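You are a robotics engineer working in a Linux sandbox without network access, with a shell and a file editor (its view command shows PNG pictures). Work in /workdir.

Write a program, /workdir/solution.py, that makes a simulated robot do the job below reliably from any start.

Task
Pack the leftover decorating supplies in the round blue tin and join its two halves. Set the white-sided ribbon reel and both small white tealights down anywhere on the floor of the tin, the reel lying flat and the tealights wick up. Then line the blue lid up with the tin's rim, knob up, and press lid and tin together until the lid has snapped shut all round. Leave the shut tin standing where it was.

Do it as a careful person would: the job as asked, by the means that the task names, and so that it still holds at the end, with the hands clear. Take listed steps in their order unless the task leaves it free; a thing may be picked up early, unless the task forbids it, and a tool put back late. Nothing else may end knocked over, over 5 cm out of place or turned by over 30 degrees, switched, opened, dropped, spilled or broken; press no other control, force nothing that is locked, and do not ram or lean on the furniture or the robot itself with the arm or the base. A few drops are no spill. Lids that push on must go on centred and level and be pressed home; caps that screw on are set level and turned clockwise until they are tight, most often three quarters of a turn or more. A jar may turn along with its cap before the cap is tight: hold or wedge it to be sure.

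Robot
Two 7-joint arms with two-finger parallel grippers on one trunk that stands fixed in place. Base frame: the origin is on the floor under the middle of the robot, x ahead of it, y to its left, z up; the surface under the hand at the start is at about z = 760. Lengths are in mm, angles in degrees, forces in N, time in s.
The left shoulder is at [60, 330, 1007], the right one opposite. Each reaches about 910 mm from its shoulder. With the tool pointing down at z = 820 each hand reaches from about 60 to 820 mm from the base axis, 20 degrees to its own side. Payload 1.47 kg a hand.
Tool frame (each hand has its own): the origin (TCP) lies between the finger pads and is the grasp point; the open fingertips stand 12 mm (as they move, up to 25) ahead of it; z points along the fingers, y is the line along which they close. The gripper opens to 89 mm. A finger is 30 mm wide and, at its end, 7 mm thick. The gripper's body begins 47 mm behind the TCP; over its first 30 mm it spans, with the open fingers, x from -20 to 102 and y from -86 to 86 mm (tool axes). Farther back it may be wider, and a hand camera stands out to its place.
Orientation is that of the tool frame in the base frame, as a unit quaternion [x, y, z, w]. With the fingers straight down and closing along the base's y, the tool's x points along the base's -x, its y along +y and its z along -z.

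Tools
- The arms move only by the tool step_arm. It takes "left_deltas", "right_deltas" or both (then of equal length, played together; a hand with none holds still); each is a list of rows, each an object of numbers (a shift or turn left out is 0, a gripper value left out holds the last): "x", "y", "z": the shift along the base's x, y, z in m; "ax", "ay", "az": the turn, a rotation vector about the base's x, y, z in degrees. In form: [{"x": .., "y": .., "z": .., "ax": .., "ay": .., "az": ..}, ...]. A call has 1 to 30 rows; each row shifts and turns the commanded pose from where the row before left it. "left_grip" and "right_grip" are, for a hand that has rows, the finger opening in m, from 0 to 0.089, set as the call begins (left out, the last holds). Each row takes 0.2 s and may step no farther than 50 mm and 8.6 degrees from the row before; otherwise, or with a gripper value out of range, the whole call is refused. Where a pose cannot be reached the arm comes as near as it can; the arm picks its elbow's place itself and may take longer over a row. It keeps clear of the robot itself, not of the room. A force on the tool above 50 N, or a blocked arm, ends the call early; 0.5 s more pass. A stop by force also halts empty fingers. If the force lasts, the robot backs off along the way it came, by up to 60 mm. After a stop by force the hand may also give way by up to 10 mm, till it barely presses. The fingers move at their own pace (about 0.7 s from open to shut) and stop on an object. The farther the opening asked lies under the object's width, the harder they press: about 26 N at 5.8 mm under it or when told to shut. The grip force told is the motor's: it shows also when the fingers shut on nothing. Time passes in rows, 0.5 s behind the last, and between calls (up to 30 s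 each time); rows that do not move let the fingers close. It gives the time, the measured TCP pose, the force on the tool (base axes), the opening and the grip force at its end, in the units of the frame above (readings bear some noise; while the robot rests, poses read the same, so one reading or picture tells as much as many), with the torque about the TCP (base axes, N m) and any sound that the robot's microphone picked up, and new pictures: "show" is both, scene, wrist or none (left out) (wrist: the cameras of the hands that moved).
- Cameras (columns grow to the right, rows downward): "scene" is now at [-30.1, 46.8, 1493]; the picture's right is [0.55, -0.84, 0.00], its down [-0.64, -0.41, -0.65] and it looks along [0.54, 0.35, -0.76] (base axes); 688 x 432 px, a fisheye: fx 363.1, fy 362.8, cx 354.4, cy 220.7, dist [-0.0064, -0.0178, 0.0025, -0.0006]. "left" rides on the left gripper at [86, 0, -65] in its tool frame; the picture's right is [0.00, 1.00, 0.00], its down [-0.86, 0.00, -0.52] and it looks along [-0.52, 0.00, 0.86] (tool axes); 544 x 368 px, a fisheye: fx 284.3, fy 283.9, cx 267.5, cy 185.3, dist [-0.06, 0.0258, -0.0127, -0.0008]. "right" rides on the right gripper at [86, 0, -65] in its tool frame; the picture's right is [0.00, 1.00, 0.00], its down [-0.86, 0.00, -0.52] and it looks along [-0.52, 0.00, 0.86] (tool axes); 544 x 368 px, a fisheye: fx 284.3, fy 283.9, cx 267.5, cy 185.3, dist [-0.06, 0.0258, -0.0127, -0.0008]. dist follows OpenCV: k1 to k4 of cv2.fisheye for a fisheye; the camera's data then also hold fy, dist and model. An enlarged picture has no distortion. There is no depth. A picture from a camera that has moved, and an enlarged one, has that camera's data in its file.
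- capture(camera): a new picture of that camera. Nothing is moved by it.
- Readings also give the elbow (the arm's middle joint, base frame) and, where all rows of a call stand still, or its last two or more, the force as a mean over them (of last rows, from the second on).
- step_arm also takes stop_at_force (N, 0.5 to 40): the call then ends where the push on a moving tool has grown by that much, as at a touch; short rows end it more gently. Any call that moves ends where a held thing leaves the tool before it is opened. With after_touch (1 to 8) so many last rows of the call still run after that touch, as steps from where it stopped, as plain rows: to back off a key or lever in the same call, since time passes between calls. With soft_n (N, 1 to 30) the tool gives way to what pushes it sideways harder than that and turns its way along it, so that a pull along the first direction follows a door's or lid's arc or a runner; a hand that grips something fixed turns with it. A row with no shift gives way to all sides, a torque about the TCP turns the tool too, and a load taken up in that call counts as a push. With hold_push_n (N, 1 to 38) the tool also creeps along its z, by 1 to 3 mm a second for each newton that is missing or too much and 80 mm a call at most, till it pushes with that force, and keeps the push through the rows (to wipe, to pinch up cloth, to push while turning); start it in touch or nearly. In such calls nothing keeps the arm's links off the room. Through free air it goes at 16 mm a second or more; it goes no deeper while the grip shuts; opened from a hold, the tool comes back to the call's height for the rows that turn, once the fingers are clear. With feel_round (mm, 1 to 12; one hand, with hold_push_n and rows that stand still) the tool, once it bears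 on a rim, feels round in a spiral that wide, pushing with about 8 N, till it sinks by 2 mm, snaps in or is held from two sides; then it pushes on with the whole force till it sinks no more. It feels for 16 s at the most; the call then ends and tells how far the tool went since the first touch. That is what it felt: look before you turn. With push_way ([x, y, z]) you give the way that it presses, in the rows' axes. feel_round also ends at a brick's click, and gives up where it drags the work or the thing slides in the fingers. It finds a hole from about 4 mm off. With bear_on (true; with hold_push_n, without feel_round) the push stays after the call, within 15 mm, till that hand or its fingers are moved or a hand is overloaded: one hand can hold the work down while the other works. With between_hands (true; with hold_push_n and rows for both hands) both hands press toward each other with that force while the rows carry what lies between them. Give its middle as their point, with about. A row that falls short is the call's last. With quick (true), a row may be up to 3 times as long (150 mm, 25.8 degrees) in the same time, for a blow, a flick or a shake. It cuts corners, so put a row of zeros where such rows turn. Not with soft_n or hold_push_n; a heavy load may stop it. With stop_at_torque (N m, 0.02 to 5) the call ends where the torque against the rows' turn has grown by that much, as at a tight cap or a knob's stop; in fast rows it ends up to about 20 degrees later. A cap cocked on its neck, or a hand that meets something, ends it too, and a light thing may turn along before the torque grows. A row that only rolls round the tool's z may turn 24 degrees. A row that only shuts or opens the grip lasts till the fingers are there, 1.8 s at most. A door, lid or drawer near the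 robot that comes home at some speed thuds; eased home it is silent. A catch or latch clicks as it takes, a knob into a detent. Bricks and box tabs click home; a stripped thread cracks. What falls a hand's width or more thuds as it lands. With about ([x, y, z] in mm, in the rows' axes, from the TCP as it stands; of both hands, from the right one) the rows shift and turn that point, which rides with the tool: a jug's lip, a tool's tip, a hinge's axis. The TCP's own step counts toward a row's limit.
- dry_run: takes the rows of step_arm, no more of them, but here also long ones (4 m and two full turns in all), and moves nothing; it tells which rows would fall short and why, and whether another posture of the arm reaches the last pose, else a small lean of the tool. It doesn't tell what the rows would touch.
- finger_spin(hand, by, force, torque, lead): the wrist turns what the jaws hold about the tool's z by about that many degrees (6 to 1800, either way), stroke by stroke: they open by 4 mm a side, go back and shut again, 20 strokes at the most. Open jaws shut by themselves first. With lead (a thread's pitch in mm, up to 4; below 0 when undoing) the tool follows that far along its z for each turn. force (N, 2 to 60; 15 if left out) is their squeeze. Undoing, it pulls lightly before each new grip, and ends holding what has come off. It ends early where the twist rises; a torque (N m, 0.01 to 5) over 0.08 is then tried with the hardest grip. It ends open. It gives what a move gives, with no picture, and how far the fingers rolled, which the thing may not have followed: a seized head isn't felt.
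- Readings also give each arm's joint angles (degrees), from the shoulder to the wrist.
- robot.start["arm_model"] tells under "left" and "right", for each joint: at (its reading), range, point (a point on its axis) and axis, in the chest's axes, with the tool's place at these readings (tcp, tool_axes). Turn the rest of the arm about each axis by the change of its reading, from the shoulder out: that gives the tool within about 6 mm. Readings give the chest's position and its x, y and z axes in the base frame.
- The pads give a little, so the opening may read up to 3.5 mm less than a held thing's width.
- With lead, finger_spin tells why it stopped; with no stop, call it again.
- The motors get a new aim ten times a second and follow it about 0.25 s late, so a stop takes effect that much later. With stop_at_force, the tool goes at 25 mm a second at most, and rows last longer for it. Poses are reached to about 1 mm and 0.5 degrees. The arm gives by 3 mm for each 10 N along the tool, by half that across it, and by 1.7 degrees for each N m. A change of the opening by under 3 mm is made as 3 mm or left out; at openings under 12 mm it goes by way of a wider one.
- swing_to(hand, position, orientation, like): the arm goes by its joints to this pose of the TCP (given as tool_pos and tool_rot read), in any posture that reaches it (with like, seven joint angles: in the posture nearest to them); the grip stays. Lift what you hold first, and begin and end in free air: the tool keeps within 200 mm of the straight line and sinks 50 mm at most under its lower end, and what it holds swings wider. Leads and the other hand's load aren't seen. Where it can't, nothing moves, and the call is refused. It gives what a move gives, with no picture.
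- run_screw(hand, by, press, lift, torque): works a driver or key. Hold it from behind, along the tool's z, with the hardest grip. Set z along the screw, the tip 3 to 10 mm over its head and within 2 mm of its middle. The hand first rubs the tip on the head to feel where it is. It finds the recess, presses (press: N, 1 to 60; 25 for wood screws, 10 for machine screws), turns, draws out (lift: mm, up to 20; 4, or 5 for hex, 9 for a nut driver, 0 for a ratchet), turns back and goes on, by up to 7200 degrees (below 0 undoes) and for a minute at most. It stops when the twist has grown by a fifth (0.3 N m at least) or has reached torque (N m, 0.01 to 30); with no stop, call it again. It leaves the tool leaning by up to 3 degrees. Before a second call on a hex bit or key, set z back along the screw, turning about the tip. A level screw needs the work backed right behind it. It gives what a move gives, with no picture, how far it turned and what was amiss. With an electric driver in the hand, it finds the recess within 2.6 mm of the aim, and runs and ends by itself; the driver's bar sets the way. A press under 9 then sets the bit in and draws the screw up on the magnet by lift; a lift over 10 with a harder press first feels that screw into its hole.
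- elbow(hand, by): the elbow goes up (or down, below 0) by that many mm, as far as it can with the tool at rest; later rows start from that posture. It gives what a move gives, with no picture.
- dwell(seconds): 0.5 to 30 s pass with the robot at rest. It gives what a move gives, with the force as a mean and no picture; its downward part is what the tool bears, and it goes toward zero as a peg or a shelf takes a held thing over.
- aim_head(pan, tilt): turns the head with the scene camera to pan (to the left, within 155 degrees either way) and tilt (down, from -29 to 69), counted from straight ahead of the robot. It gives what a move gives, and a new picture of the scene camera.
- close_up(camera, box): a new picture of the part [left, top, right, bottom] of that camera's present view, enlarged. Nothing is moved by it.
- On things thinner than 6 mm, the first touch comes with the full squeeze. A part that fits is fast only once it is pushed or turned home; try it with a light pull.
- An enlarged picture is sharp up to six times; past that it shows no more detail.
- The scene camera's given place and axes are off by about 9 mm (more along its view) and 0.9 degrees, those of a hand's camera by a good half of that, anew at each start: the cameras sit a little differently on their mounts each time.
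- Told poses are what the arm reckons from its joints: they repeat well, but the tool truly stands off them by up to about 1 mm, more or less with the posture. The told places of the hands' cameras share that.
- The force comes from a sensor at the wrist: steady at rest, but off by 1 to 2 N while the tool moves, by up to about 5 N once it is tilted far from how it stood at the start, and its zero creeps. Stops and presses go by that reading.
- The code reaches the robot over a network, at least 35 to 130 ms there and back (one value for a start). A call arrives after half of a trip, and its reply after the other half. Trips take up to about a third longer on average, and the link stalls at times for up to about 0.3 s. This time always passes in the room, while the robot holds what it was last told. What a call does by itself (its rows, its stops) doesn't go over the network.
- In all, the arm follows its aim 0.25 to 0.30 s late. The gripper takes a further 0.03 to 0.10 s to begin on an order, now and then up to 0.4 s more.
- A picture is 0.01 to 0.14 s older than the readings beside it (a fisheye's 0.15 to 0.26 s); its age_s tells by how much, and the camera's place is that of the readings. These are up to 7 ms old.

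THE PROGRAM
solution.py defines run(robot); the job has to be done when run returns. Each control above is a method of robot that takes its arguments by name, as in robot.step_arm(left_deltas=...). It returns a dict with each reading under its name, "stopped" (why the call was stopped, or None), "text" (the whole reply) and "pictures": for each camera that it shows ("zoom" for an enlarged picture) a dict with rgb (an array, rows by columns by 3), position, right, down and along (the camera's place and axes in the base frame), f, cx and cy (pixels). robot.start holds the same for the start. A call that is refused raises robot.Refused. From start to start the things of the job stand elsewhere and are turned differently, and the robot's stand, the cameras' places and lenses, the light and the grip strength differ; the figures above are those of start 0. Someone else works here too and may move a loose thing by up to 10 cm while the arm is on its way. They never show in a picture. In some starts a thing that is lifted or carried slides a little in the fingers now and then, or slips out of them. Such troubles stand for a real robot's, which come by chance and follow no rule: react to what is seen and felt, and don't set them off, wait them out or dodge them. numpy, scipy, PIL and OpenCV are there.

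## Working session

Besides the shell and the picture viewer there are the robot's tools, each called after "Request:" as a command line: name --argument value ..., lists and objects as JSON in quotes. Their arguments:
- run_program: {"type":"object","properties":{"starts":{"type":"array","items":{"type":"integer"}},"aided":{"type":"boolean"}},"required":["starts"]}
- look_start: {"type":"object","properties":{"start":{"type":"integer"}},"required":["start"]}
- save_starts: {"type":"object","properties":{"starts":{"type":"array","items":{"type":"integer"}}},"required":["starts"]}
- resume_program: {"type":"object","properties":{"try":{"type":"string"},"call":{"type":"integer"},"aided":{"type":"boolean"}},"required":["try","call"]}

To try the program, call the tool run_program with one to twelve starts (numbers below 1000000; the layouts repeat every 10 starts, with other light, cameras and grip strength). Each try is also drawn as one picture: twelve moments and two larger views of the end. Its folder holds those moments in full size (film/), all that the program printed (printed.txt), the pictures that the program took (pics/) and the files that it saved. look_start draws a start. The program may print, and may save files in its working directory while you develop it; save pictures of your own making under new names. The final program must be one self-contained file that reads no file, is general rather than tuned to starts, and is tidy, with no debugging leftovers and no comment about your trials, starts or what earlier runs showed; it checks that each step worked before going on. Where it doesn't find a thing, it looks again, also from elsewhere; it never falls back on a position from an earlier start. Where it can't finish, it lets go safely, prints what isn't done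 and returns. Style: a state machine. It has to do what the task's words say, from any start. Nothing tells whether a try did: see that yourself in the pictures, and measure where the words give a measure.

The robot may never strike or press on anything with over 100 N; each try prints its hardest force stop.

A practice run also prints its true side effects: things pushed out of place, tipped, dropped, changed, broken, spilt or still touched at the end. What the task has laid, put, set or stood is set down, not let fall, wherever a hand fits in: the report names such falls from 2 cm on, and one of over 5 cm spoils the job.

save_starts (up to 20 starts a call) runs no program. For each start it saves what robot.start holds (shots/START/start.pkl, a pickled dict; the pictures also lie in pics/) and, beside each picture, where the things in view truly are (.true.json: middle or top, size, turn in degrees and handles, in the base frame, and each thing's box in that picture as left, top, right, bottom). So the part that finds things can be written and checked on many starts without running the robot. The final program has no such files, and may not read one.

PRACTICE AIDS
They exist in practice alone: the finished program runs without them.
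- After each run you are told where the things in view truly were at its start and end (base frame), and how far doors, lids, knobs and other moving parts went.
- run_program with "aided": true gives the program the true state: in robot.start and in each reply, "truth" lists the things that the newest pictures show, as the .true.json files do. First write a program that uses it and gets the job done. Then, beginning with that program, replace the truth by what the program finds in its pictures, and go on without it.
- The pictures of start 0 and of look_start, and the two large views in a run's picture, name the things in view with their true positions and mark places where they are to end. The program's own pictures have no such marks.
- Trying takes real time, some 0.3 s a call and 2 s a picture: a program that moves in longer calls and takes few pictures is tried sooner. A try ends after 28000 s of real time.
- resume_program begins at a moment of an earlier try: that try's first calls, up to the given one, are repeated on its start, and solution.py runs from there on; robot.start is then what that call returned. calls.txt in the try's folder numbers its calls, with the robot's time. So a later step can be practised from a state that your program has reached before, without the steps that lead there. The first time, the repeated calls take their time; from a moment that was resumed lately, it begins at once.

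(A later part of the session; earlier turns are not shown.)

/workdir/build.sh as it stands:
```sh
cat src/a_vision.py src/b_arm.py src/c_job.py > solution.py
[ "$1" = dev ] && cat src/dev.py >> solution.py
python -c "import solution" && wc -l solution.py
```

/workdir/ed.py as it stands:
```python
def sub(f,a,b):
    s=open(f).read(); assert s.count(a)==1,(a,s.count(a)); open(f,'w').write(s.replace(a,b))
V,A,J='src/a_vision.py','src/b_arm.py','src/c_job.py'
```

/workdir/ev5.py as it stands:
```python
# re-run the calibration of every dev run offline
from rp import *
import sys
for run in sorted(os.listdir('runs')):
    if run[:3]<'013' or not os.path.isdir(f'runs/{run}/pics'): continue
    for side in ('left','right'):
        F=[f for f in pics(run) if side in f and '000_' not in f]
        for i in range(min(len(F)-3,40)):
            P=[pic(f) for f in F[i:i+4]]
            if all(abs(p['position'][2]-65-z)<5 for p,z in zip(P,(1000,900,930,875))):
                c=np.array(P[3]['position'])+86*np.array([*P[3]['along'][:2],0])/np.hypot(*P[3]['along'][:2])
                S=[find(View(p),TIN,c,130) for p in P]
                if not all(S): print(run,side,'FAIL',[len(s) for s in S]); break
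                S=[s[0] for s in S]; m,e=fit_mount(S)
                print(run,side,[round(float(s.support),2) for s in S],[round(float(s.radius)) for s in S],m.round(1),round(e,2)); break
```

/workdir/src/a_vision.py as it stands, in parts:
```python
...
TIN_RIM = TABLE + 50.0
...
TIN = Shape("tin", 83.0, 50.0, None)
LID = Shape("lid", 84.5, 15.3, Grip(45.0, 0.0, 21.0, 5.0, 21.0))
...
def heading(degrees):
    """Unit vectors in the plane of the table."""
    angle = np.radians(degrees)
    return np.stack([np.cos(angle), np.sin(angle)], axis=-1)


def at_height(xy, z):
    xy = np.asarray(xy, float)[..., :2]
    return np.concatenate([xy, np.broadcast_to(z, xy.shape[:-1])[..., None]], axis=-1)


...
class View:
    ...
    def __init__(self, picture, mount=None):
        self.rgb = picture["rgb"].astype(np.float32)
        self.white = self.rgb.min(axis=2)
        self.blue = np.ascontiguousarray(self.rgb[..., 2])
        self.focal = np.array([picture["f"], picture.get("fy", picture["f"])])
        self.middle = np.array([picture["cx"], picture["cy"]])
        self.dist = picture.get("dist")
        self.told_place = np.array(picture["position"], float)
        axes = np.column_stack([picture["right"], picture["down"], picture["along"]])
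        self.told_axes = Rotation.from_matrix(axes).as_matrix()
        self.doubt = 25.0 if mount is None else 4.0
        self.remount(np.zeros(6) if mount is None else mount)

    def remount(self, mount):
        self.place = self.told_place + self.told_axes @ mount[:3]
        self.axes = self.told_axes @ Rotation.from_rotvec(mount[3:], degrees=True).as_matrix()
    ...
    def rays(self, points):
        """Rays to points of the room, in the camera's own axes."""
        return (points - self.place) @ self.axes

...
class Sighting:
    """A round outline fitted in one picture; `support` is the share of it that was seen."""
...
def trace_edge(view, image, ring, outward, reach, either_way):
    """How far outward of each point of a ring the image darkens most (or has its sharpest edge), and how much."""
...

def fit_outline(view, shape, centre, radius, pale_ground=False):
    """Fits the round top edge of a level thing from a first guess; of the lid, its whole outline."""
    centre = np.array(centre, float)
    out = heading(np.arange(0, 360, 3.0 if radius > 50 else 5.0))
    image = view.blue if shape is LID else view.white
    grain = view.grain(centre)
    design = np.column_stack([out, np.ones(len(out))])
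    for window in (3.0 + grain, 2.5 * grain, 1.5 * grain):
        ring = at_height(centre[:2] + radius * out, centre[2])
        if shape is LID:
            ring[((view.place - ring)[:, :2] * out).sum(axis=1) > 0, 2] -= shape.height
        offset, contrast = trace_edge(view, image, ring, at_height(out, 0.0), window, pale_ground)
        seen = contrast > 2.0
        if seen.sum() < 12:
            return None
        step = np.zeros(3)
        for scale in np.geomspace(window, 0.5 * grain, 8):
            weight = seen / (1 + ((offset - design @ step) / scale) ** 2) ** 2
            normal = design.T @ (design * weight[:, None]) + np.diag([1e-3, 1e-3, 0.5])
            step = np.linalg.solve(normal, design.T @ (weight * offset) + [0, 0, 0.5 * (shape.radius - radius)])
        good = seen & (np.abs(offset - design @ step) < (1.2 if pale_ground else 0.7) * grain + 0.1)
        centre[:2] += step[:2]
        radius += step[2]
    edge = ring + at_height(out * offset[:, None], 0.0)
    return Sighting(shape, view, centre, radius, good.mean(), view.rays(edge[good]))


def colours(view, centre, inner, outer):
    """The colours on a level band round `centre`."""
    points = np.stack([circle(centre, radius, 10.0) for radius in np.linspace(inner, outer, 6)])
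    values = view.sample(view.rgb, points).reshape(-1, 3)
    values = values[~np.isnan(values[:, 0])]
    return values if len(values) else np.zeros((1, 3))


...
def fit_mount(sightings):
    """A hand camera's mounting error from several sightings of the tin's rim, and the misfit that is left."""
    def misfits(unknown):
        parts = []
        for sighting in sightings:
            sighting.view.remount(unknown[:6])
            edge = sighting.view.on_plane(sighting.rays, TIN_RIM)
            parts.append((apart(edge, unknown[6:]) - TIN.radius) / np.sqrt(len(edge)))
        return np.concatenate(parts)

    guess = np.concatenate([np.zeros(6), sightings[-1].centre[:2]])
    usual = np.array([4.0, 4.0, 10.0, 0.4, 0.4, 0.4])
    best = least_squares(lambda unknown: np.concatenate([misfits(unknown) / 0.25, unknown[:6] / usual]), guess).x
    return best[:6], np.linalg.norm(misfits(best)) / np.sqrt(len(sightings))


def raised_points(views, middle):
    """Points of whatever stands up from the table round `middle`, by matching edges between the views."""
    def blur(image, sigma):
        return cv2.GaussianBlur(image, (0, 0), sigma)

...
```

View /workdir/v/a.png

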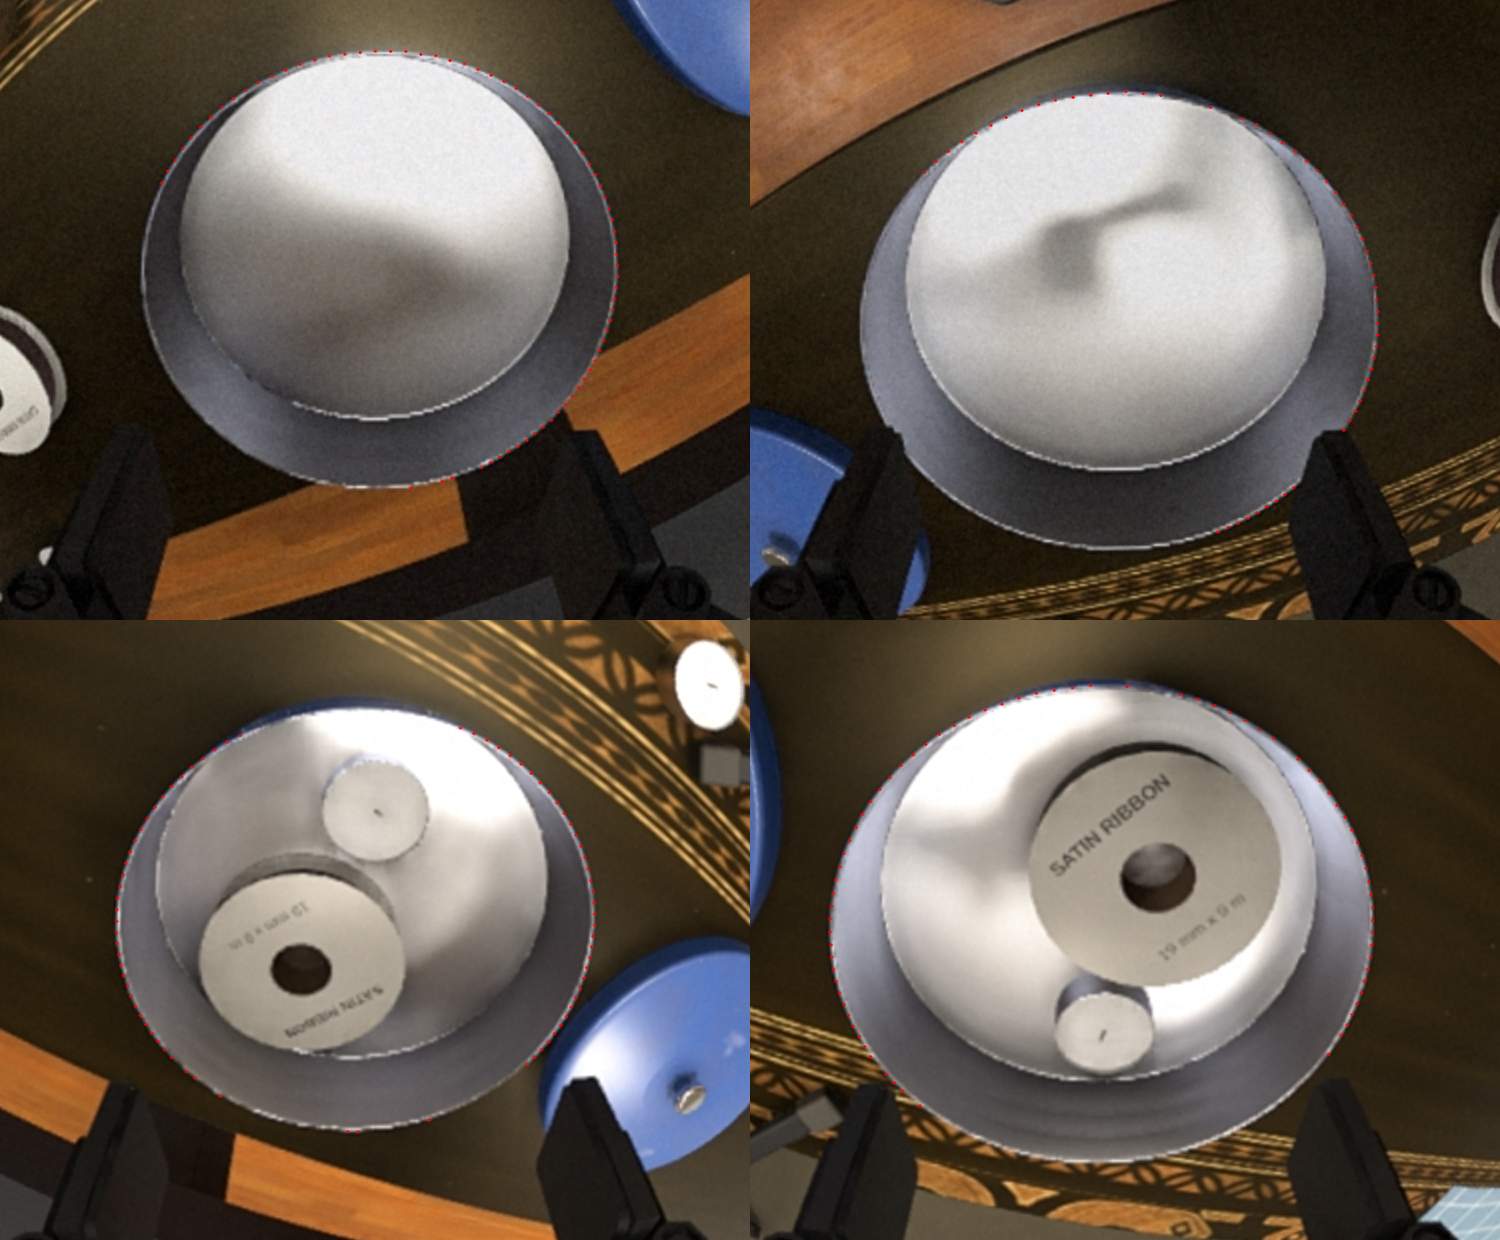

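```bash
cd /workdir && python - <<'E'
from ed import *
s=open(V).read()
a=s.index('def fit_outline'); b=s.index('def colours')
s=s[:a]+'''def fit_outline(view, shape, centre, radius, pale_ground=False):
    """Fits the round top edge of a level thing from a first guess; of the lid, its whole outline."""
    angles = np.arange(0, 360, 3.0 if radius > 50 else 5.0)
    out = heading(angles)
    image = view.blue if shape is LID else view.white
    grain = view.grain(centre)
    centre, size = np.array(centre, float), np.array([radius, 0.0, 0.0])
    design = np.column_stack([out, np.ones(len(out)), heading(2 * angles)])
    stiffness = np.array([1e-3, 1e-3, 0.5, *[80 / view.doubt ** 1.5] * 2])  # a camera set askew sees an oval
    for window in (3.0 + grain, 2.5 * grain, 1.5 * grain):
        ring = at_height(centre[:2] + (design[:, 2:] @ size)[:, None] * out, centre[2])
        if shape is LID:
            ring[((view.place - ring)[:, :2] * out).sum(axis=1) > 0, 2] -= shape.height
        offset, contrast = trace_edge(view, image, ring, at_height(out, 0.0), window, pale_ground)
        seen = contrast > 2.0
        if seen.sum() < 12:
            return None
        step = np.zeros(5)
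        pull = stiffness * [0, 0, *([shape.radius, 0, 0] - size)]
        for scale in np.geomspace(window, 0.5 * grain, 8):
            weight = seen / (1 + ((offset - design @ step) / scale) ** 2) ** 2
            normal = design.T @ (design * weight[:, None]) + np.diag(stiffness)
            step = np.linalg.solve(normal, design.T @ (weight * offset) + pull)
        good = seen & (np.abs(offset - design @ step) < (1.2 if pale_ground else 0.7) * grain + 0.1)
        centre[:2] += step[:2]
        size += step[2:]
    edge = ring + at_height(out * offset[:, None], 0.0)
    return Sighting(shape, view, centre, size[0], good.mean(), view.rays(edge[good]))


'''+s[b:]
open(V,'w').write(s)
E
sh build.sh dev; python ev5.py
```

```text
842 solution.py
013_start0 left [1.0, 0.95, 0.95, 0.94] [86, 87, 87, 88] [ 1.8  1.7  9.7  0.1  0.3 -0.2] 0.26
013_start0 right [1.0, 0.96, 0.81, 0.93] [82, 81, 81, 80] [-0.4  2.9 -3.1 -0.2  0.  -0. ] 0.22
014_start0 left [0.99, 0.97, 0.98, 0.93] [86, 88, 87, 88] [ 1.4  1.5 10.   0.1  0.5 -0. ] 0.28
014_start0 right [1.0, 0.94, 0.82, 0.92] [82, 81, 81, 80] [-0.7  3.1 -2.9 -0.2  0.1  0. ] 0.24
014_start1 left [0.97, 0.97, 0.91, 0.88] [80, 78, 79, 77] [-1.7  9.4 -5.6 -0.3  0.2 -0.2] 0.28
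014_start1 right [1.0, 1.0, 0.88, 0.9] [82, 81, 81, 81] [-0.5  0.1 -4.1  0.  -0.2 -0.5] 0.28
014_start2 left [0.98, 0.97, 0.88, 0.94] [85, 87, 86, 87] [ 3.4 -1.7  7.1 -0.1  0.1 -0.1] 0.29
014_start2 right [0.97, 0.97, 0.82, 0.91] [81, 80, 80, 79] [-2.3  2.5 -6.  -0.3 -0.2 -0.2] 0.28
014_start3 left [0.96, 0.96, 0.94, 0.93] [81, 80, 80, 79] [-1.4  1.7 -5.5 -0.2  0.2  0.1] 0.29
014_start3 right [0.98, 0.98, 0.85, 0.87] [78, 76, 77, 75] [ -0.5   2.9 -15.    0.   -0.3   0.2] 0.27
015_start4 left [1.0, 0.97, 0.94, 0.93] [84, 84, 84, 85] [-4.3 -0.2  3.8 -0.4  0.4 -0. ] 0.27
015_start4 right [0.97, 0.96, 0.78, 0.94] [86, 87, 87, 88] [-0.1  1.1 10.8 -0.3  0.1 -0.1] 0.25
015_start5 left [1.0, 0.97, 0.94, 0.88] [78, 76, 77, 75] [ -4.4   5.9 -14.4   0.2  -0.5  -0.5] 0.32
015_start5 right [0.85, 0.93, 0.84, 0.96] [83, 83, 83, 83] [1.4 2.7 0.7 0.1 0.4 0.2] 0.24
015_start6 left [1.0, 0.98, 0.99, 0.94] [81, 79, 79, 78] [ 0.7  6.2 -4.6 -0.4  0.2  0. ] 0.27
015_start6 right [0.98, 0.95, 0.9, 0.88] [80, 79, 80, 78] [-0.1 -1.4 -9.9 -0.3  0.1 -0. ] 0.24
015_start7 left [0.99, 0.97, 0.94, 0.8] [84, 84, 84, 84] [-4.9  0.2  1.1  0.2 -0.1  0.1] 0.29
015_start7 right [0.97, 0.95, 0.86, 0.9] [81, 79, 80, 78] [-4.2 -1.4 -9.1 -0.5  0.1  0.3] 0.29
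015_start8 left [1.0, 0.93, 0.88, 0.93] [83, 83, 83, 83] [-3.2  0.7  0.3  0.1 -0.4 -0.1] 0.31
015_start8 right [0.73, 0.95, 0.77, 0.92] [86, 89, 88, 90] [-1.1  2.1 13.3 -0.2 -0.   0.2] 0.46
015_start9 left [1.0, 0.91, 0.97, 0.92] [82, 82, 82, 81] [ 0.  -2.5 -4.  -0.2  0.3 -0.2] 0.28
015_start9 right [1.0, 0.93, 0.88, 0.88] [82, 81, 81, 80] [ 3.   0.3 -4.9  0.1 -0.   0.1] 0.22
```

```bash
cd /workdir && python - <<'E'
from ed import *
sub(V,'''    guess = np.concatenate([np.zeros(6), sightings[-1].centre[:2]])
    usual = np.array([4.0, 4.0, 10.0, 0.4, 0.4, 0.4])
    best = least_squares(lambda unknown: np.concatenate([misfits(unknown) / 0.25, unknown[:6] / usual]), guess).x
    return best[:6], np.linalg.norm(misfits(best)) / np.sqrt(len(sightings))
''','''    usual = np.array([4.0, 4.0, 10.0, 0.4, 0.4, 0.4])
    best = np.concatenate([np.zeros(6), sightings[-1].centre[:2]])
    for _ in range(3):
        best = least_squares(lambda unknown: np.concatenate([misfits(unknown) / 0.25, unknown[:6] / usual]), best).x
        misfit = np.linalg.norm(misfits(best)) / np.sqrt(len(sightings))
        sightings = [fit_outline(seen.view, TIN, at_height(best[6:], TIN_RIM), TIN.radius) or seen
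                     for seen in sightings]
    return best[:6], misfit
''')
sub(V,'''        self.doubt = 25.0 if mount is None else 4.0
        self.remount(np.zeros(6) if mount is None else mount)

    def remount(self, mount):
''','''        self.place, self.axes, self.doubt = self.told_place, self.told_axes, 25.0
        if mount is not None:
            self.remount(mount)

    def remount(self, mount):
        self.doubt = 4.0
''')
E
sh build.sh dev; python ev5.py | cut -d']' -f1,3-
```

```text
848 solution.py
013_start0 left [1.0, 0.95, 0.95, 0.94] [ 1.8  1.6  9.7  0.1  0.3 -0.2] 0.26
013_start0 right [1.0, 0.96, 0.81, 0.93] [-0.4  3.  -3.1 -0.2  0.  -0. ] 0.22
014_start0 left [0.99, 0.97, 0.98, 0.93] [ 1.4  1.5 10.   0.1  0.5 -0. ] 0.28
014_start0 right [1.0, 0.94, 0.82, 0.92] [-0.8  3.1 -2.9 -0.2  0.1  0. ] 0.24
014_start1 left [0.97, 0.97, 0.91, 0.88] [-1.7  9.4 -5.6 -0.3  0.2 -0.2] 0.28
014_start1 right [1.0, 1.0, 0.88, 0.9] [-0.5  0.1 -4.1  0.  -0.2 -0.5] 0.27
014_start2 left [0.98, 0.97, 0.88, 0.94] [ 3.4 -1.7  7.1 -0.1  0.1 -0.1] 0.29
014_start2 right [0.97, 0.97, 0.82, 0.91] [-2.3  2.5 -6.  -0.3 -0.2 -0.2] 0.27
014_start3 left [0.96, 0.96, 0.94, 0.93] [-1.4  1.7 -5.5 -0.3  0.2  0.1] 0.29
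014_start3 right [0.98, 0.98, 0.85, 0.87] [ -0.5   2.9 -15.    0.   -0.3   0.2] 0.26
015_start4 left [1.0, 0.97, 0.94, 0.93] [-4.3 -0.2  3.8 -0.4  0.4 -0. ] 0.27
015_start4 right [0.97, 0.96, 0.78, 0.94] [-0.1  1.1 10.8 -0.3  0.1 -0.1] 0.25
015_start5 left [1.0, 0.97, 0.94, 0.88] [ -4.4   6.  -14.4   0.2  -0.5  -0.5] 0.31
015_start5 right [0.85, 0.93, 0.84, 0.96] [1.4 2.7 0.7 0.1 0.4 0.2] 0.24
015_start6 left [1.0, 0.98, 0.99, 0.94] [ 0.7  6.2 -4.6 -0.4  0.2  0. ] 0.25
015_start6 right [0.98, 0.95, 0.9, 0.88] [-0.1 -1.4 -9.9 -0.3  0.1 -0. ] 0.24
015_start7 left [0.99, 0.97, 0.94, 0.8] [-5.   0.2  1.2  0.2 -0.1  0.1] 0.29
015_start7 right [0.97, 0.95, 0.86, 0.9] [-4.2 -1.3 -9.1 -0.5  0.1  0.3] 0.28
015_start8 left [1.0, 0.93, 0.88, 0.93] [-3.3  0.8  0.3  0.1 -0.4 -0.1] 0.3
015_start8 right [0.73, 0.95, 0.77, 0.92] [-1.6  1.9 13.5 -0.3  0.1  0. ] 0.25
015_start9 left [1.0, 0.91, 0.97, 0.92] [ 0.  -2.5 -4.  -0.3  0.2 -0.2] 0.27
015_start9 right [1.0, 0.93, 0.88, 0.88] [ 3.   0.3 -4.9  0.1 -0.   0.2] 0.21
```

Request:
run_program --starts '[4,5,10,11,12,13,14,15,16,17,18,19]' --aided true

```text
start 4: the program ran to its end; ended at 280 s after 159 calls; force stops 0; side effects: none; picture: runs/016_start4/film.png
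truly, at the start (base frame, mm): ribbon reel middle [441.0, 322.0, 771.0], turned 176.0 degrees; craft tin top [563.0, 24.0, 764.0], turned 63.0 degrees; tealight middle [600.0, 249.0, 768.0], turned 177.0 degrees; tealight middle [728.0, 36.0, 768.0], turned -86.0 degrees; craft tin middle [563.0, 24.0, 785.0], turned 63.0 degrees; lid middle [560.0, -190.0, 777.0], turned -90.0 degrees; tripod leg middle [737.0, -232.0, 786.0], turned to -0.0 degrees (shut 0.0, open 62.0); table tripod middle [764.0, -166.0, 827.0], turned 8.0 degrees; tripod leg middle [721.0, -109.0, 786.0], turned to -0.0 degrees (shut 0.0, open 62.0); tripod leg middle [836.0, -156.0, 786.0], turned to -0.0 degrees (shut 0.0, open 62.0)
truly, at the end (base frame, mm): ribbon reel middle [589.0, 18.0, 775.0], turned -25.0 degrees; craft tin top [562.0, 23.0, 764.0], turned 63.0 degrees; tealight middle [526.0, 3.0, 772.0], turned -164.0 degrees; tealight middle [531.0, 61.0, 772.0], turned 44.0 degrees; craft tin middle [562.0, 23.0, 785.0], turned 63.0 degrees
truly, parts that move: tripod leg turns from 0 (shut) to 62 (open) degrees: -0 at the start, -0 to -0 on the way, -0 at the end; tripod leg turns from 0 (shut) to 62 (open) degrees: -0 at the start, -0 to -0 on the way, -0 at the end; tripod leg turns from 0 (shut) to 62 (open) degrees: -0 at the start, -0 to -0 on the way, -0 at the end; tripod leg turns from 0 (shut) to 62 (open) degrees: -0 at the start, -0 to -0 on the way, -0 at the end
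took the reel at [441. 322.]
set the reel down at [591.  20.]
took the tealight at [600. 249.]
set the tealight down at [527.   4.]
took the tealight at [728.  36.]
set the tealight down at [533.  61.]
took the lid at [ 560. -190.]
Done: the reel and both tealights are in the tin, and its lid has snapped shut.

start 5: the program ran to its end; ended at 287 s after 175 calls; force stops 0; side effects: none; picture: runs/016_start5/film.png
truly, at the start (base frame, mm): ribbon reel middle [496.0, 182.0, 771.0], turned 92.0 degrees; craft tin top [449.0, -17.0, 764.0], turned 37.0 degrees; tealight middle [372.0, 259.0, 768.0], turned 13.0 degrees; tealight middle [636.0, 69.0, 768.0], turned -10.0 degrees; craft tin middle [449.0, -17.0, 785.0], turned 37.0 degrees; lid middle [510.0, -240.0, 777.0], turned -90.0 degrees; tripod leg middle [671.0, -159.0, 786.0], turned to -0.0 degrees (shut 0.0, open 62.0); table tripod middle [714.0, -216.0, 827.0], turned 8.0 degrees; tripod leg middle [687.0, -282.0, 786.0], turned to -0.0 degrees (shut 0.0, open 62.0); tripod leg middle [786.0, -206.0, 786.0], turned to -0.0 degrees (shut 0.0, open 62.0)
truly, at the end (base frame, mm): ribbon reel middle [422.0, -9.0, 775.0], turned -45.0 degrees; craft tin top [447.0, -18.0, 764.0], turned 38.0 degrees; tealight middle [489.0, -10.0, 772.0], turned 23.0 degrees; tealight middle [463.0, -63.0, 772.0], turned 106.0 degrees; craft tin middle [447.0, -18.0, 785.0], turned 38.0 degrees; tripod leg middle [687.0, -282.0, 786.0], turned to -0.0 degrees (shut 0.0, open 62.0)
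truly, parts that move: tripod leg turns from 0 (shut) to 62 (open) degrees: -0 at the start, -0 to -0 on the way, -0 at the end; tripod leg turns from 0 (shut) to 62 (open) degrees: -0 at the start, -0 to -0 on the way, -0 at the end; tripod leg turns from 0 (shut) to 62 (open) degrees: -0 at the start, -0 to -0 on the way, -0 at the end; tripod leg turns from 0 (shut) to 62 (open) degrees: -0 at the start, -0 to -0 on the way, -0 at the end
took the reel at [496. 181.]
set the reel down at [424.  -8.]
the tealight has been moved
took the tealight at [461. 219.]
set the tealight down at [490. -10.]
took the tealight at [635.  69.]
set the tealight down at [465. -62.]
took the lid at [ 511. -241.]
Done: the reel and both tealights are in the tin, and its lid has snapped shut.

start 10: the program ran to its end; ended at 276 s after 154 calls; force stops 0; side effects: none; picture: runs/016_start10/film.png
truly, at the start (base frame, mm): ribbon reel middle [361.0, 430.0, 771.0], turned 94.0 degrees; craft tin top [495.0, 60.0, 764.0], turned -82.0 degrees; tealight middle [534.0, 462.0, 768.0], turned -170.0 degrees; tealight middle [598.0, -88.0, 768.0], turned -87.0 degrees; craft tin middle [495.0, 60.0, 785.0], turned -82.0 degrees; lid middle [460.0, -140.0, 777.0], turned -90.0 degrees; tripod leg middle [621.0, -59.0, 786.0], turned to -0.0 degrees (shut 0.0, open 62.0); table tripod middle [664.0, -116.0, 827.0], turned 8.0 degrees; tripod leg middle [637.0, -182.0, 786.0], turned to -0.0 degrees (shut 0.0, open 62.0); polishing cloth middle [678.0, 483.0, 761.0], its own corners [[571.0, 580.0, 761.0], [579.0, 382.0, 761.0], [778.0, 390.0, 761.0], [770.0, 587.0, 761.0]], 100% lying open; tall vase middle [794.0, 97.0, 873.0], turned -90.0 degrees;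 medium vase middle [829.0, 188.0, 856.0], turned -90.0 degrees
truly, at the end (base frame, mm): ribbon reel middle [521.0, 56.0, 775.0], turned 22.0 degrees; craft tin top [494.0, 59.0, 764.0], turned -82.0 degrees; tealight middle [458.0, 39.0, 772.0], turned -176.0 degrees; tealight middle [461.0, 100.0, 772.0], turned 11.0 degrees; craft tin middle [494.0, 59.0, 785.0], turned -82.0 degrees; polishing cloth middle [678.0, 483.0, 761.0], its own corners [[571.0, 580.0, 761.0], [579.0, 382.0, 761.0], [778.0, 390.0, 761.0], [770.0, 587.0, 761.0]], 100% lying open; lid middle [494.0, 59.0, 813.0], turned -73.0 degrees; tripod leg middle [637.0, -182.0, 786.0], turned to -0.0 degrees (shut 0.0, open 62.0); border sticker pack middle [681.0, -559.0, 765.0], turned -126.0 degrees
truly, parts that move: tripod leg turns from 0 (shut) to 62 (open) degrees: -0 at the start, -0 to -0 on the way, -0 at the end; tripod leg turns from 0 (shut) to 62 (open) degrees: -0 at the start, -0 to -0 on the way, -0 at the end; tripod leg turns from 0 (shut) to 62 (open) degrees: -0 at the start, -0 to -0 on the way, -0 at the end; tripod leg turns from 0 (shut) to 62 (open) degrees: -0 at the start, -0 to -0 on the way, -0 at the end
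took the reel at [361. 430.]
set the reel down at [522.  56.]
took the tealight at [533. 462.]
set the tealight down at [459.  40.]
took the tealight at [598. -89.]
set the tealight down at [461. 100.]
took the lid at [ 460. -140.]
Done: the reel and both tealights are in the tin, and its lid has snapped shut.

start 11: the program ran to its end; ended at 281 s after 169 calls; force stops 0; side effects: none; picture: runs/016_start11/film.png
truly, at the start (base frame, mm): ribbon reel middle [332.0, 281.0, 771.0], turned -90.0 degrees; craft tin top [456.0, 97.0, 764.0], turned 1.0 degrees; tealight middle [516.0, 331.0, 768.0], turned -102.0 degrees; tealight middle [585.0, -82.0, 768.0], turned 106.0 degrees; craft tin middle [456.0, 97.0, 785.0], turned 1.0 degrees; lid middle [460.0, -140.0, 777.0], turned -90.0 degrees; tripod leg middle [621.0, -59.0, 786.0], turned to -0.0 degrees (shut 0.0, open 62.0); table tripod middle [664.0, -116.0, 827.0], turned 8.0 degrees; tripod leg middle [637.0, -182.0, 786.0], turned to -0.0 degrees (shut 0.0, open 62.0)
truly, at the end (base frame, mm): ribbon reel middle [481.0, 91.0, 775.0], turned -98.0 degrees; craft tin top [455.0, 95.0, 764.0], turned 1.0 degrees; tealight middle [419.0, 74.0, 772.0], turned -91.0 degrees; craft tin middle [455.0, 95.0, 785.0], turned 1.0 degrees; lid middle [455.0, 95.0, 813.0], turned -68.0 degrees; polishing cloth middle [678.0, 483.0, 761.0], its own corners [[571.0, 580.0, 761.0], [579.0, 382.0, 761.0], [778.0, 390.0, 761.0], [770.0, 587.0, 761.0]], 100% lying open; tripod leg middle [637.0, -182.0, 786.0], turned to -0.0 degrees (shut 0.0, open 62.0); border sticker pack middle [681.0, -559.0, 765.0], turned -126.0 degrees
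truly, parts that move: tripod leg turns from 0 (shut) to 62 (open) degrees: -0 at the start, -0 to -0 on the way, -0 at the end; tripod leg turns from 0 (shut) to 62 (open) degrees: -0 at the start, -0 to -0 on the way, -0 at the end; tripod leg turns from 0 (shut) to 62 (open) degrees: -0 at the start, -0 to -0 on the way, -0 at the end; tripod leg turns from 0 (shut) to 62 (open) degrees: -0 at the start, -0 to -0 on the way, -0 at the end
the reel has been moved
took the reel at [362. 212.]
set the reel down at [484.  92.]
took the tealight at [516. 331.]
set the tealight down at [420.  76.]
took the tealight at [586. -83.]
set the tealight down at [431. 143.]
took the lid at [ 461. -141.]
Done: the reel and both tealights are in the tin, and its lid has snapped shut.

start 12: the program ran to its end; ended at 288 s after 165 calls; force stops 0; side effects: none; picture: runs/016_start12/film.png
truly, at the start (base frame, mm): ribbon reel middle [539.0, 423.0, 771.0], turned -90.0 degrees; craft tin top [494.0, 95.0, 764.0], turned -111.0 degrees; tealight middle [456.0, 243.0, 768.0], turned 81.0 degrees; tealight middle [649.0, -117.0, 768.0], turned -101.0 degrees; craft tin middle [494.0, 95.0, 785.0], turned -111.0 degrees; lid middle [510.0, -140.0, 777.0], turned -90.0 degrees; tripod leg middle [671.0, -59.0, 786.0], turned to -0.0 degrees (shut 0.0, open 62.0); table tripod middle [714.0, -116.0, 827.0], turned 8.0 degrees; tripod leg middle [687.0, -182.0, 786.0], turned to -0.0 degrees (shut 0.0, open 62.0); polishing cloth middle [728.0, 483.0, 761.0], its own corners [[621.0, 580.0, 761.0], [629.0, 382.0, 761.0], [828.0, 390.0, 761.0], [820.0, 587.0, 761.0]], 100% lying open; tripod leg middle [786.0, -106.0, 786.0], turned to -0.0 degrees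 (shut 0.0, open 62.0)
truly, at the end (base frame, mm): ribbon reel middle [520.0, 89.0, 775.0], turned -145.0 degrees; craft tin top [493.0, 94.0, 764.0], turned -111.0 degrees; tealight middle [461.0, 121.0, 772.0], turned 24.0 degrees; tealight middle [449.0, 58.0, 772.0], turned 119.0 degrees; craft tin middle [493.0, 94.0, 785.0], turned -111.0 degrees; lid middle [493.0, 94.0, 813.0], turned -69.0 degrees
truly, parts that move: tripod leg turns from 0 (shut) to 62 (open) degrees: -0 at the start, -0 to -0 on the way, -0 at the end; tripod leg turns from 0 (shut) to 62 (open) degrees: -0 at the start, -0 to -0 on the way, -0 at the end; tripod leg turns from 0 (shut) to 62 (open) degrees: -0 at the start, -0 to -0 on the way, -0 at the end; tripod leg turns from 0 (shut) to 62 (open) degrees: -0 at the start, -0 to -0 on the way, -0 at the end
took the reel at [539. 422.]
set the reel down at [521.  90.]
took the tealight at [ 647. -118.]
set the tealight down at [453.  59.]
took the tealight at [455. 243.]
set the tealight down at [462. 122.]
took the lid at [ 509. -141.]
Done: the reel and both tealights are in the tin, and its lid has snapped shut.

start 13: the program ran to its end; ended at 416 s after 247 calls; force stops 0; side effects: none; picture: runs/016_start13/film.png
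truly, at the start (base frame, mm): ribbon reel middle [402.0, 129.0, 771.0], turned 175.0 degrees; craft tin top [540.0, -20.0, 764.0], turned -90.0 degrees; tealight middle [601.0, 122.0, 768.0], turned -94.0 degrees; tealight middle [682.0, -61.0, 768.0], turned -7.0 degrees; craft tin middle [540.0, -20.0, 785.0], turned -90.0 degrees; lid middle [510.0, -240.0, 777.0], turned -90.0 degrees; tripod leg middle [671.0, -159.0, 786.0], turned to -0.0 degrees (shut 0.0, open 62.0); table tripod middle [714.0, -216.0, 827.0], turned 8.0 degrees; tripod leg middle [687.0, -282.0, 786.0], turned to -0.0 degrees (shut 0.0, open 62.0); polishing cloth middle [728.0, 383.0, 761.0], its own corners [[621.0, 480.0, 761.0], [629.0, 282.0, 761.0], [828.0, 290.0, 761.0], [820.0, 487.0, 761.0]], 100% lying open; tall vase middle [844.0, -3.0, 873.0], turned -90.0 degrees
truly, at the end (base frame, mm): ribbon reel middle [514.0, -13.0, 775.0], turned 2.0 degrees; craft tin top [538.0, -21.0, 764.0], turned -90.0 degrees; tealight middle [580.0, 2.0, 772.0], turned -61.0 degrees; tealight middle [566.0, -52.0, 772.0], turned -61.0 degrees; craft tin middle [538.0, -21.0, 785.0], turned -90.0 degrees; tripod leg middle [687.0, -282.0, 786.0], turned to -0.0 degrees (shut 0.0, open 62.0)
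truly, parts that move: tripod leg turns from 0 (shut) to 62 (open) degrees: -0 at the start, -0 to -0 on the way, -0 at the end; tripod leg turns from 0 (shut) to 62 (open) degrees: -0 at the start, -0 to -0 on the way, -0 at the end; tripod leg turns from 0 (shut) to 62 (open) degrees: -0 at the start, -0 to -0 on the way, -0 at the end; tripod leg turns from 0 (shut) to 62 (open) degrees: -0 at the start, -0 to -0 on the way, -0 at the end
took the reel at [402. 130.]
set the reel down at [515. -11.]
search: no reel was found
the tealight has been moved
took the tealight at [655. -25.]
set the tealight down at [567. -51.]
took the tealight at [600. 122.]
set the tealight down at [582.   4.]
took the lid at [ 509. -239.]
line_up: the lid has shifted in the fingers
took the lid at [ 509. -236.]
Done: the reel and both tealights are in the tin, and its lid has snapped shut.

start 14: the program ran to its end; ended at 303 s after 168 calls; force stops 0; side effects: none; picture: runs/016_start14/film.png
truly, at the start (base frame, mm): ribbon reel middle [441.0, 322.0, 771.0], turned 176.0 degrees; craft tin top [563.0, 24.0, 764.0], turned 63.0 degrees; tealight middle [600.0, 249.0, 768.0], turned 177.0 degrees; tealight middle [728.0, 36.0, 768.0], turned -86.0 degrees; craft tin middle [563.0, 24.0, 785.0], turned 63.0 degrees; lid middle [560.0, -190.0, 777.0], turned -90.0 degrees; polishing cloth middle [778.0, 433.0, 761.0], its own corners [[671.0, 530.0, 761.0], [679.0, 332.0, 761.0], [878.0, 340.0, 761.0], [870.0, 537.0, 761.0]], 100% lying open; tripod leg middle [721.0, -109.0, 786.0], turned to -0.0 degrees (shut 0.0, open 62.0); table tripod middle [764.0, -166.0, 827.0], turned 8.0 degrees; tripod leg middle [737.0, -232.0, 786.0], turned to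 -0.0 degrees (shut 0.0, open 62.0)
truly, at the end (base frame, mm): ribbon reel middle [536.0, 26.0, 775.0], turned -2.0 degrees; craft tin top [562.0, 23.0, 764.0], turned 63.0 degrees; tealight middle [595.0, -4.0, 772.0], turned -56.0 degrees; tealight middle [595.0, 49.0, 772.0], turned -165.0 degrees; craft tin middle [562.0, 23.0, 785.0], turned 63.0 degrees
truly, parts that move: tripod leg turns from 0 (shut) to 62 (open) degrees: -0 at the start, -0 to -0 on the way, -0 at the end; tripod leg turns from 0 (shut) to 62 (open) degrees: -0 at the start, -0 to -0 on the way, -0 at the end; tripod leg turns from 0 (shut) to 62 (open) degrees: -0 at the start, -0 to -0 on the way, -0 at the end; tripod leg turns from 0 (shut) to 62 (open) degrees: -0 at the start, -0 to -0 on the way, -0 at the end
the reel has been moved
took the reel at [497. 258.]
set the reel down at [537.  28.]
took the tealight at [599. 248.]
set the tealight down at [595.  -3.]
took the tealight at [726.  36.]
set the tealight down at [595.  51.]
took the lid at [ 560. -190.]
Done: the reel and both tealights are in the tin, and its lid has snapped shut.

start 15: the program ran to its end; ended at 311 s after 174 calls; force stops 0; side effects: none; picture: runs/016_start15/film.png
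truly, at the start (base frame, mm): ribbon reel middle [496.0, 182.0, 771.0], turned 92.0 degrees; craft tin top [449.0, -17.0, 764.0], turned 37.0 degrees; tealight middle [372.0, 259.0, 768.0], turned 13.0 degrees; tealight middle [636.0, 69.0, 768.0], turned -10.0 degrees; craft tin middle [449.0, -17.0, 785.0], turned 37.0 degrees; lid middle [510.0, -240.0, 777.0], turned -90.0 degrees; tripod leg middle [671.0, -159.0, 786.0], turned to -0.0 degrees (shut 0.0, open 62.0); polishing cloth middle [728.0, 383.0, 761.0], its own corners [[621.0, 480.0, 761.0], [629.0, 282.0, 761.0], [828.0, 290.0, 761.0], [820.0, 487.0, 761.0]], 100% lying open; table tripod middle [714.0, -216.0, 827.0], turned 8.0 degrees; tripod leg middle [687.0, -282.0, 786.0], turned to -0.0 degrees (shut 0.0, open 62.0); medium vase middle [879.0, 88.0, 856.0], turned -90.0 degrees; tall vase middle [844.0, -3.0, 873.0], turned -90.0 degrees; tripod leg middle [786.0, -206.0, 786.0], turned to -0.0 degrees (shut 0.0, open 62.0)
truly, at the end (base frame, mm): ribbon reel middle [422.0, -9.0, 775.0], turned -107.0 degrees; craft tin top [448.0, -18.0, 764.0], turned 38.0 degrees; tealight middle [490.0, -11.0, 772.0], turned 0.0 degrees; tealight middle [464.0, -63.0, 772.0], turned 106.0 degrees; craft tin middle [448.0, -18.0, 785.0], turned 38.0 degrees; tripod leg middle [687.0, -282.0, 786.0], turned to -0.0 degrees (shut 0.0, open 62.0)
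truly, parts that move: tripod leg turns from 0 (shut) to 62 (open) degrees: -0 at the start, -0 to -0 on the way, -0 at the end; tripod leg turns from 0 (shut) to 62 (open) degrees: -0 at the start, -0 to -0 on the way, -0 at the end; tripod leg turns from 0 (shut) to 62 (open) degrees: -0 at the start, -0 to -0 on the way, -0 at the end; tripod leg turns from 0 (shut) to 62 (open) degrees: -0 at the start, -0 to -0 on the way, -0 at the end
the reel has been moved
took the reel at [509. 238.]
set the reel down at [424.  -8.]
took the tealight at [371. 259.]
set the tealight down at [491. -10.]
took the tealight at [635.  69.]
set the tealight down at [466. -62.]
took the lid at [ 509. -240.]
Done: the reel and both tealights are in the tin, and its lid has snapped shut.

start 16: the program ran to its end; ended at 302 s after 185 calls; force stops 0; side effects: none; picture: runs/016_start16/film.png
truly, at the start (base frame, mm): ribbon reel middle [466.0, 245.0, 771.0], turned -90.0 degrees; craft tin top [462.0, -18.0, 764.0], turned 36.0 degrees; tealight middle [571.0, 232.0, 768.0], turned -15.0 degrees; tealight middle [645.0, -249.0, 768.0], turned -164.0 degrees; craft tin middle [462.0, -18.0, 785.0], turned 36.0 degrees; lid middle [510.0, -240.0, 777.0], turned -90.0 degrees; tripod leg middle [671.0, -159.0, 786.0], turned to -0.0 degrees (shut 0.0, open 62.0); table tripod middle [714.0, -216.0, 827.0], turned 8.0 degrees; tripod leg middle [687.0, -282.0, 786.0], turned to -0.0 degrees (shut 0.0, open 62.0); tripod leg middle [786.0, -206.0, 786.0], turned to -0.0 degrees (shut 0.0, open 62.0)
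truly, at the end (base frame, mm): ribbon reel middle [435.0, -9.0, 775.0], turned -127.0 degrees; craft tin top [461.0, -19.0, 764.0], turned 36.0 degrees; tealight middle [502.0, -12.0, 772.0], turned -14.0 degrees; tealight middle [470.0, -72.0, 772.0], turned 129.0 degrees; craft tin middle [461.0, -19.0, 785.0], turned 36.0 degrees; tripod leg middle [687.0, -282.0, 786.0], turned to -0.0 degrees (shut 0.0, open 62.0)
truly, parts that move: tripod leg turns from 0 (shut) to 62 (open) degrees: -0 at the start, -0 to -0 on the way, -0 at the end; tripod leg turns from 0 (shut) to 62 (open) degrees: -0 at the start, -0 to -0 on the way, -0 at the end; tripod leg turns from 0 (shut) to 62 (open) degrees: -0 at the start, -0 to -0 on the way, -0 at the end; tripod leg turns from 0 (shut) to 62 (open) degrees: -0 at the start, -0 to -0 on the way, -0 at the end
took the reel at [467. 245.]
set the reel down at [437. -10.]
took the tealight at [571. 231.]
set the tealight down at [504. -11.]
took the tealight at [ 644. -249.]
set the tealight down at [471. -71.]
took the lid at [ 509. -239.]
line_up: the lid slipped out of the fingers
took the lid at [ 509. -242.]
Done: the reel and both tealights are in the tin, and its lid has snapped shut.

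start 17: the program ran to its end; ended at 270 s after 155 calls; force stops 0; side effects: none; picture: runs/016_start17/film.png
truly, at the start (base frame, mm): ribbon reel middle [485.0, 347.0, 771.0], turned -173.0 degrees; craft tin top [508.0, 22.0, 764.0], turned 2.0 degrees; tealight middle [599.0, 220.0, 768.0], turned -88.0 degrees; tealight middle [670.0, -50.0, 768.0], turned -90.0 degrees; craft tin middle [508.0, 22.0, 785.0], turned 2.0 degrees; lid middle [510.0, -190.0, 777.0], turned -90.0 degrees; tripod leg middle [671.0, -109.0, 786.0], turned to -0.0 degrees (shut 0.0, open 62.0); table tripod middle [714.0, -166.0, 827.0], turned 8.0 degrees; tripod leg middle [687.0, -232.0, 786.0], turned to -0.0 degrees (shut 0.0, open 62.0)
truly, at the end (base frame, mm): ribbon reel middle [481.0, 30.0, 775.0], turned 150.0 degrees; craft tin top [507.0, 20.0, 764.0], turned 2.0 degrees; tealight middle [547.0, 34.0, 772.0], turned -79.0 degrees; tealight middle [543.0, -21.0, 772.0], turned -21.0 degrees; craft tin middle [507.0, 20.0, 785.0], turned 2.0 degrees
truly, parts that move: tripod leg turns from 0 (shut) to 62 (open) degrees: -0 at the start, -0 to -0 on the way, -0 at the end; tripod leg turns from 0 (shut) to 62 (open) degrees: -0 at the start, -0 to -0 on the way, -0 at the end; tripod leg turns from 0 (shut) to 62 (open) degrees: -0 at the start, -0 to -0 on the way, -0 at the end; tripod leg turns from 0 (shut) to 62 (open) degrees: -0 at the start, -0 to -0 on the way, -0 at the end
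took the reel at [485. 347.]
set the reel down at [483.  31.]
took the tealight at [598. 219.]
set the tealight down at [548.  36.]
took the tealight at [670. -51.]
set the tealight down at [544. -20.]
took the lid at [ 510. -191.]
Done: the reel and both tealights are in the tin, and its lid has snapped shut.

start 18: the program ran to its end; ended at 284 s after 155 calls; force stops 0; side effects: none; picture: runs/016_start18/film.png
truly, at the start (base frame, mm): ribbon reel middle [500.0, 359.0, 771.0], turned -87.0 degrees; craft tin top [486.0, 11.0, 764.0], turned -89.0 degrees; tealight middle [546.0, 259.0, 768.0], turned 81.0 degrees; tealight middle [700.0, -269.0, 768.0], turned -91.0 degrees; craft tin middle [486.0, 11.0, 785.0], turned -89.0 degrees; lid middle [560.0, -240.0, 777.0], turned -90.0 degrees; tripod leg middle [721.0, -159.0, 786.0], turned to -0.0 degrees (shut 0.0, open 62.0); table tripod middle [764.0, -216.0, 827.0], turned 8.0 degrees; tripod leg middle [737.0, -282.0, 786.0], turned to -0.0 degrees (shut 0.0, open 62.0)
truly, at the end (base frame, mm): ribbon reel middle [459.0, 18.0, 775.0], turned 63.0 degrees; craft tin top [484.0, 9.0, 764.0], turned -89.0 degrees; tealight middle [525.0, 24.0, 772.0], turned 86.0 degrees; tealight middle [501.0, -36.0, 772.0], turned -131.0 degrees; craft tin middle [484.0, 9.0, 785.0], turned -89.0 degrees
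truly, parts that move: tripod leg turns from 0 (shut) to 62 (open) degrees: -0 at the start, -0 to -0 on the way, -0 at the end; tripod leg turns from 0 (shut) to 62 (open) degrees: -0 at the start, -0 to -0 on the way, -0 at the end; tripod leg turns from 0 (shut) to 62 (open) degrees: -0 at the start, -0 to -0 on the way, -0 at the end; tripod leg turns from 0 (shut) to 62 (open) degrees: -0 at the start, -0 to -0 on the way, -0 at the end
took the reel at [499. 358.]
set the reel down at [460.  20.]
took the tealight at [545. 258.]
set the tealight down at [525.  25.]
took the tealight at [ 699. -269.]
set the tealight down at [503. -34.]
took the lid at [ 560. -240.]
Done: the reel and both tealights are in the tin, and its lid has snapped shut.

start 19: the program ran to its end; ended at 269 s after 158 calls; force stops 0; side effects: none; picture: runs/016_start19/film.png
truly, at the start (base frame, mm): ribbon reel middle [359.0, 168.0, 771.0], turned 91.0 degrees; craft tin top [412.0, -18.0, 764.0], turned 106.0 degrees; tealight middle [475.0, 298.0, 768.0], turned 169.0 degrees; tealight middle [599.0, 79.0, 768.0], turned 12.0 degrees; craft tin middle [412.0, -18.0, 785.0], turned 106.0 degrees; lid middle [460.0, -240.0, 777.0], turned -90.0 degrees; tripod leg middle [621.0, -159.0, 786.0], turned to -0.0 degrees (shut 0.0, open 62.0); table tripod middle [664.0, -216.0, 827.0], turned 8.0 degrees; tripod leg middle [637.0, -282.0, 786.0], turned to -0.0 degrees (shut 0.0, open 62.0); tripod leg middle [736.0, -206.0, 786.0], turned to -0.0 degrees (shut 0.0, open 62.0); polishing cloth middle [678.0, 383.0, 761.0], its own corners [[571.0, 480.0, 761.0], [579.0, 282.0, 761.0], [778.0, 290.0, 761.0], [770.0, 487.0, 761.0]], 100% lying open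; tall vase middle [794.0, -3.0, 873.0], turned -90.0 degrees
truly, at the end (base frame, mm): ribbon reel middle [388.0, -7.0, 775.0], turned -100.0 degrees; craft tin top [410.0, -20.0, 764.0], turned 106.0 degrees; tealight middle [453.0, -13.0, 772.0], turned 162.0 degrees; tealight middle [401.0, -72.0, 772.0], turned 93.0 degrees; craft tin middle [410.0, -20.0, 785.0], turned 106.0 degrees; tripod leg middle [637.0, -282.0, 786.0], turned to -0.0 degrees (shut 0.0, open 62.0); polishing cloth middle [678.0, 383.0, 761.0], its own corners [[571.0, 480.0, 761.0], [579.0, 282.0, 761.0], [778.0, 290.0, 761.0], [770.0, 487.0, 761.0]], 100% lying open; table tripod middle [664.0, -216.0, 827.0], turned 8.0 degrees; tripod leg middle [621.0, -159.0, 786.0], turned to -0.0 degrees (shut 0.0, open 62.0); lid middle [410.0, -20.0, 813.0], turned -61.0 degrees
truly, parts that move: tripod leg turns from 0 (shut) to 62 (open) degrees: -0 at the start, -0 to -0 on the way, -0 at the end; tripod leg turns from 0 (shut) to 62 (open) degrees: -0 at the start, -0 to -0 on the way, -0 at the end; tripod leg turns from 0 (shut) to 62 (open) degrees: -0 at the start, -0 to -0 on the way, -0 at the end; tripod leg turns from 0 (shut) to 62 (open) degrees: -0 at the start, -0 to -0 on the way, -0 at the end
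took the reel at [359. 168.]
set the reel down at [389.  -4.]
took the tealight at [474. 297.]
set the tealight down at [454. -10.]
took the tealight at [598.  79.]
set the tealight down at [403. -71.]
took the lid at [ 461. -240.]
Done: the reel and both tealights are in the tin, and its lid has snapped shut.
```

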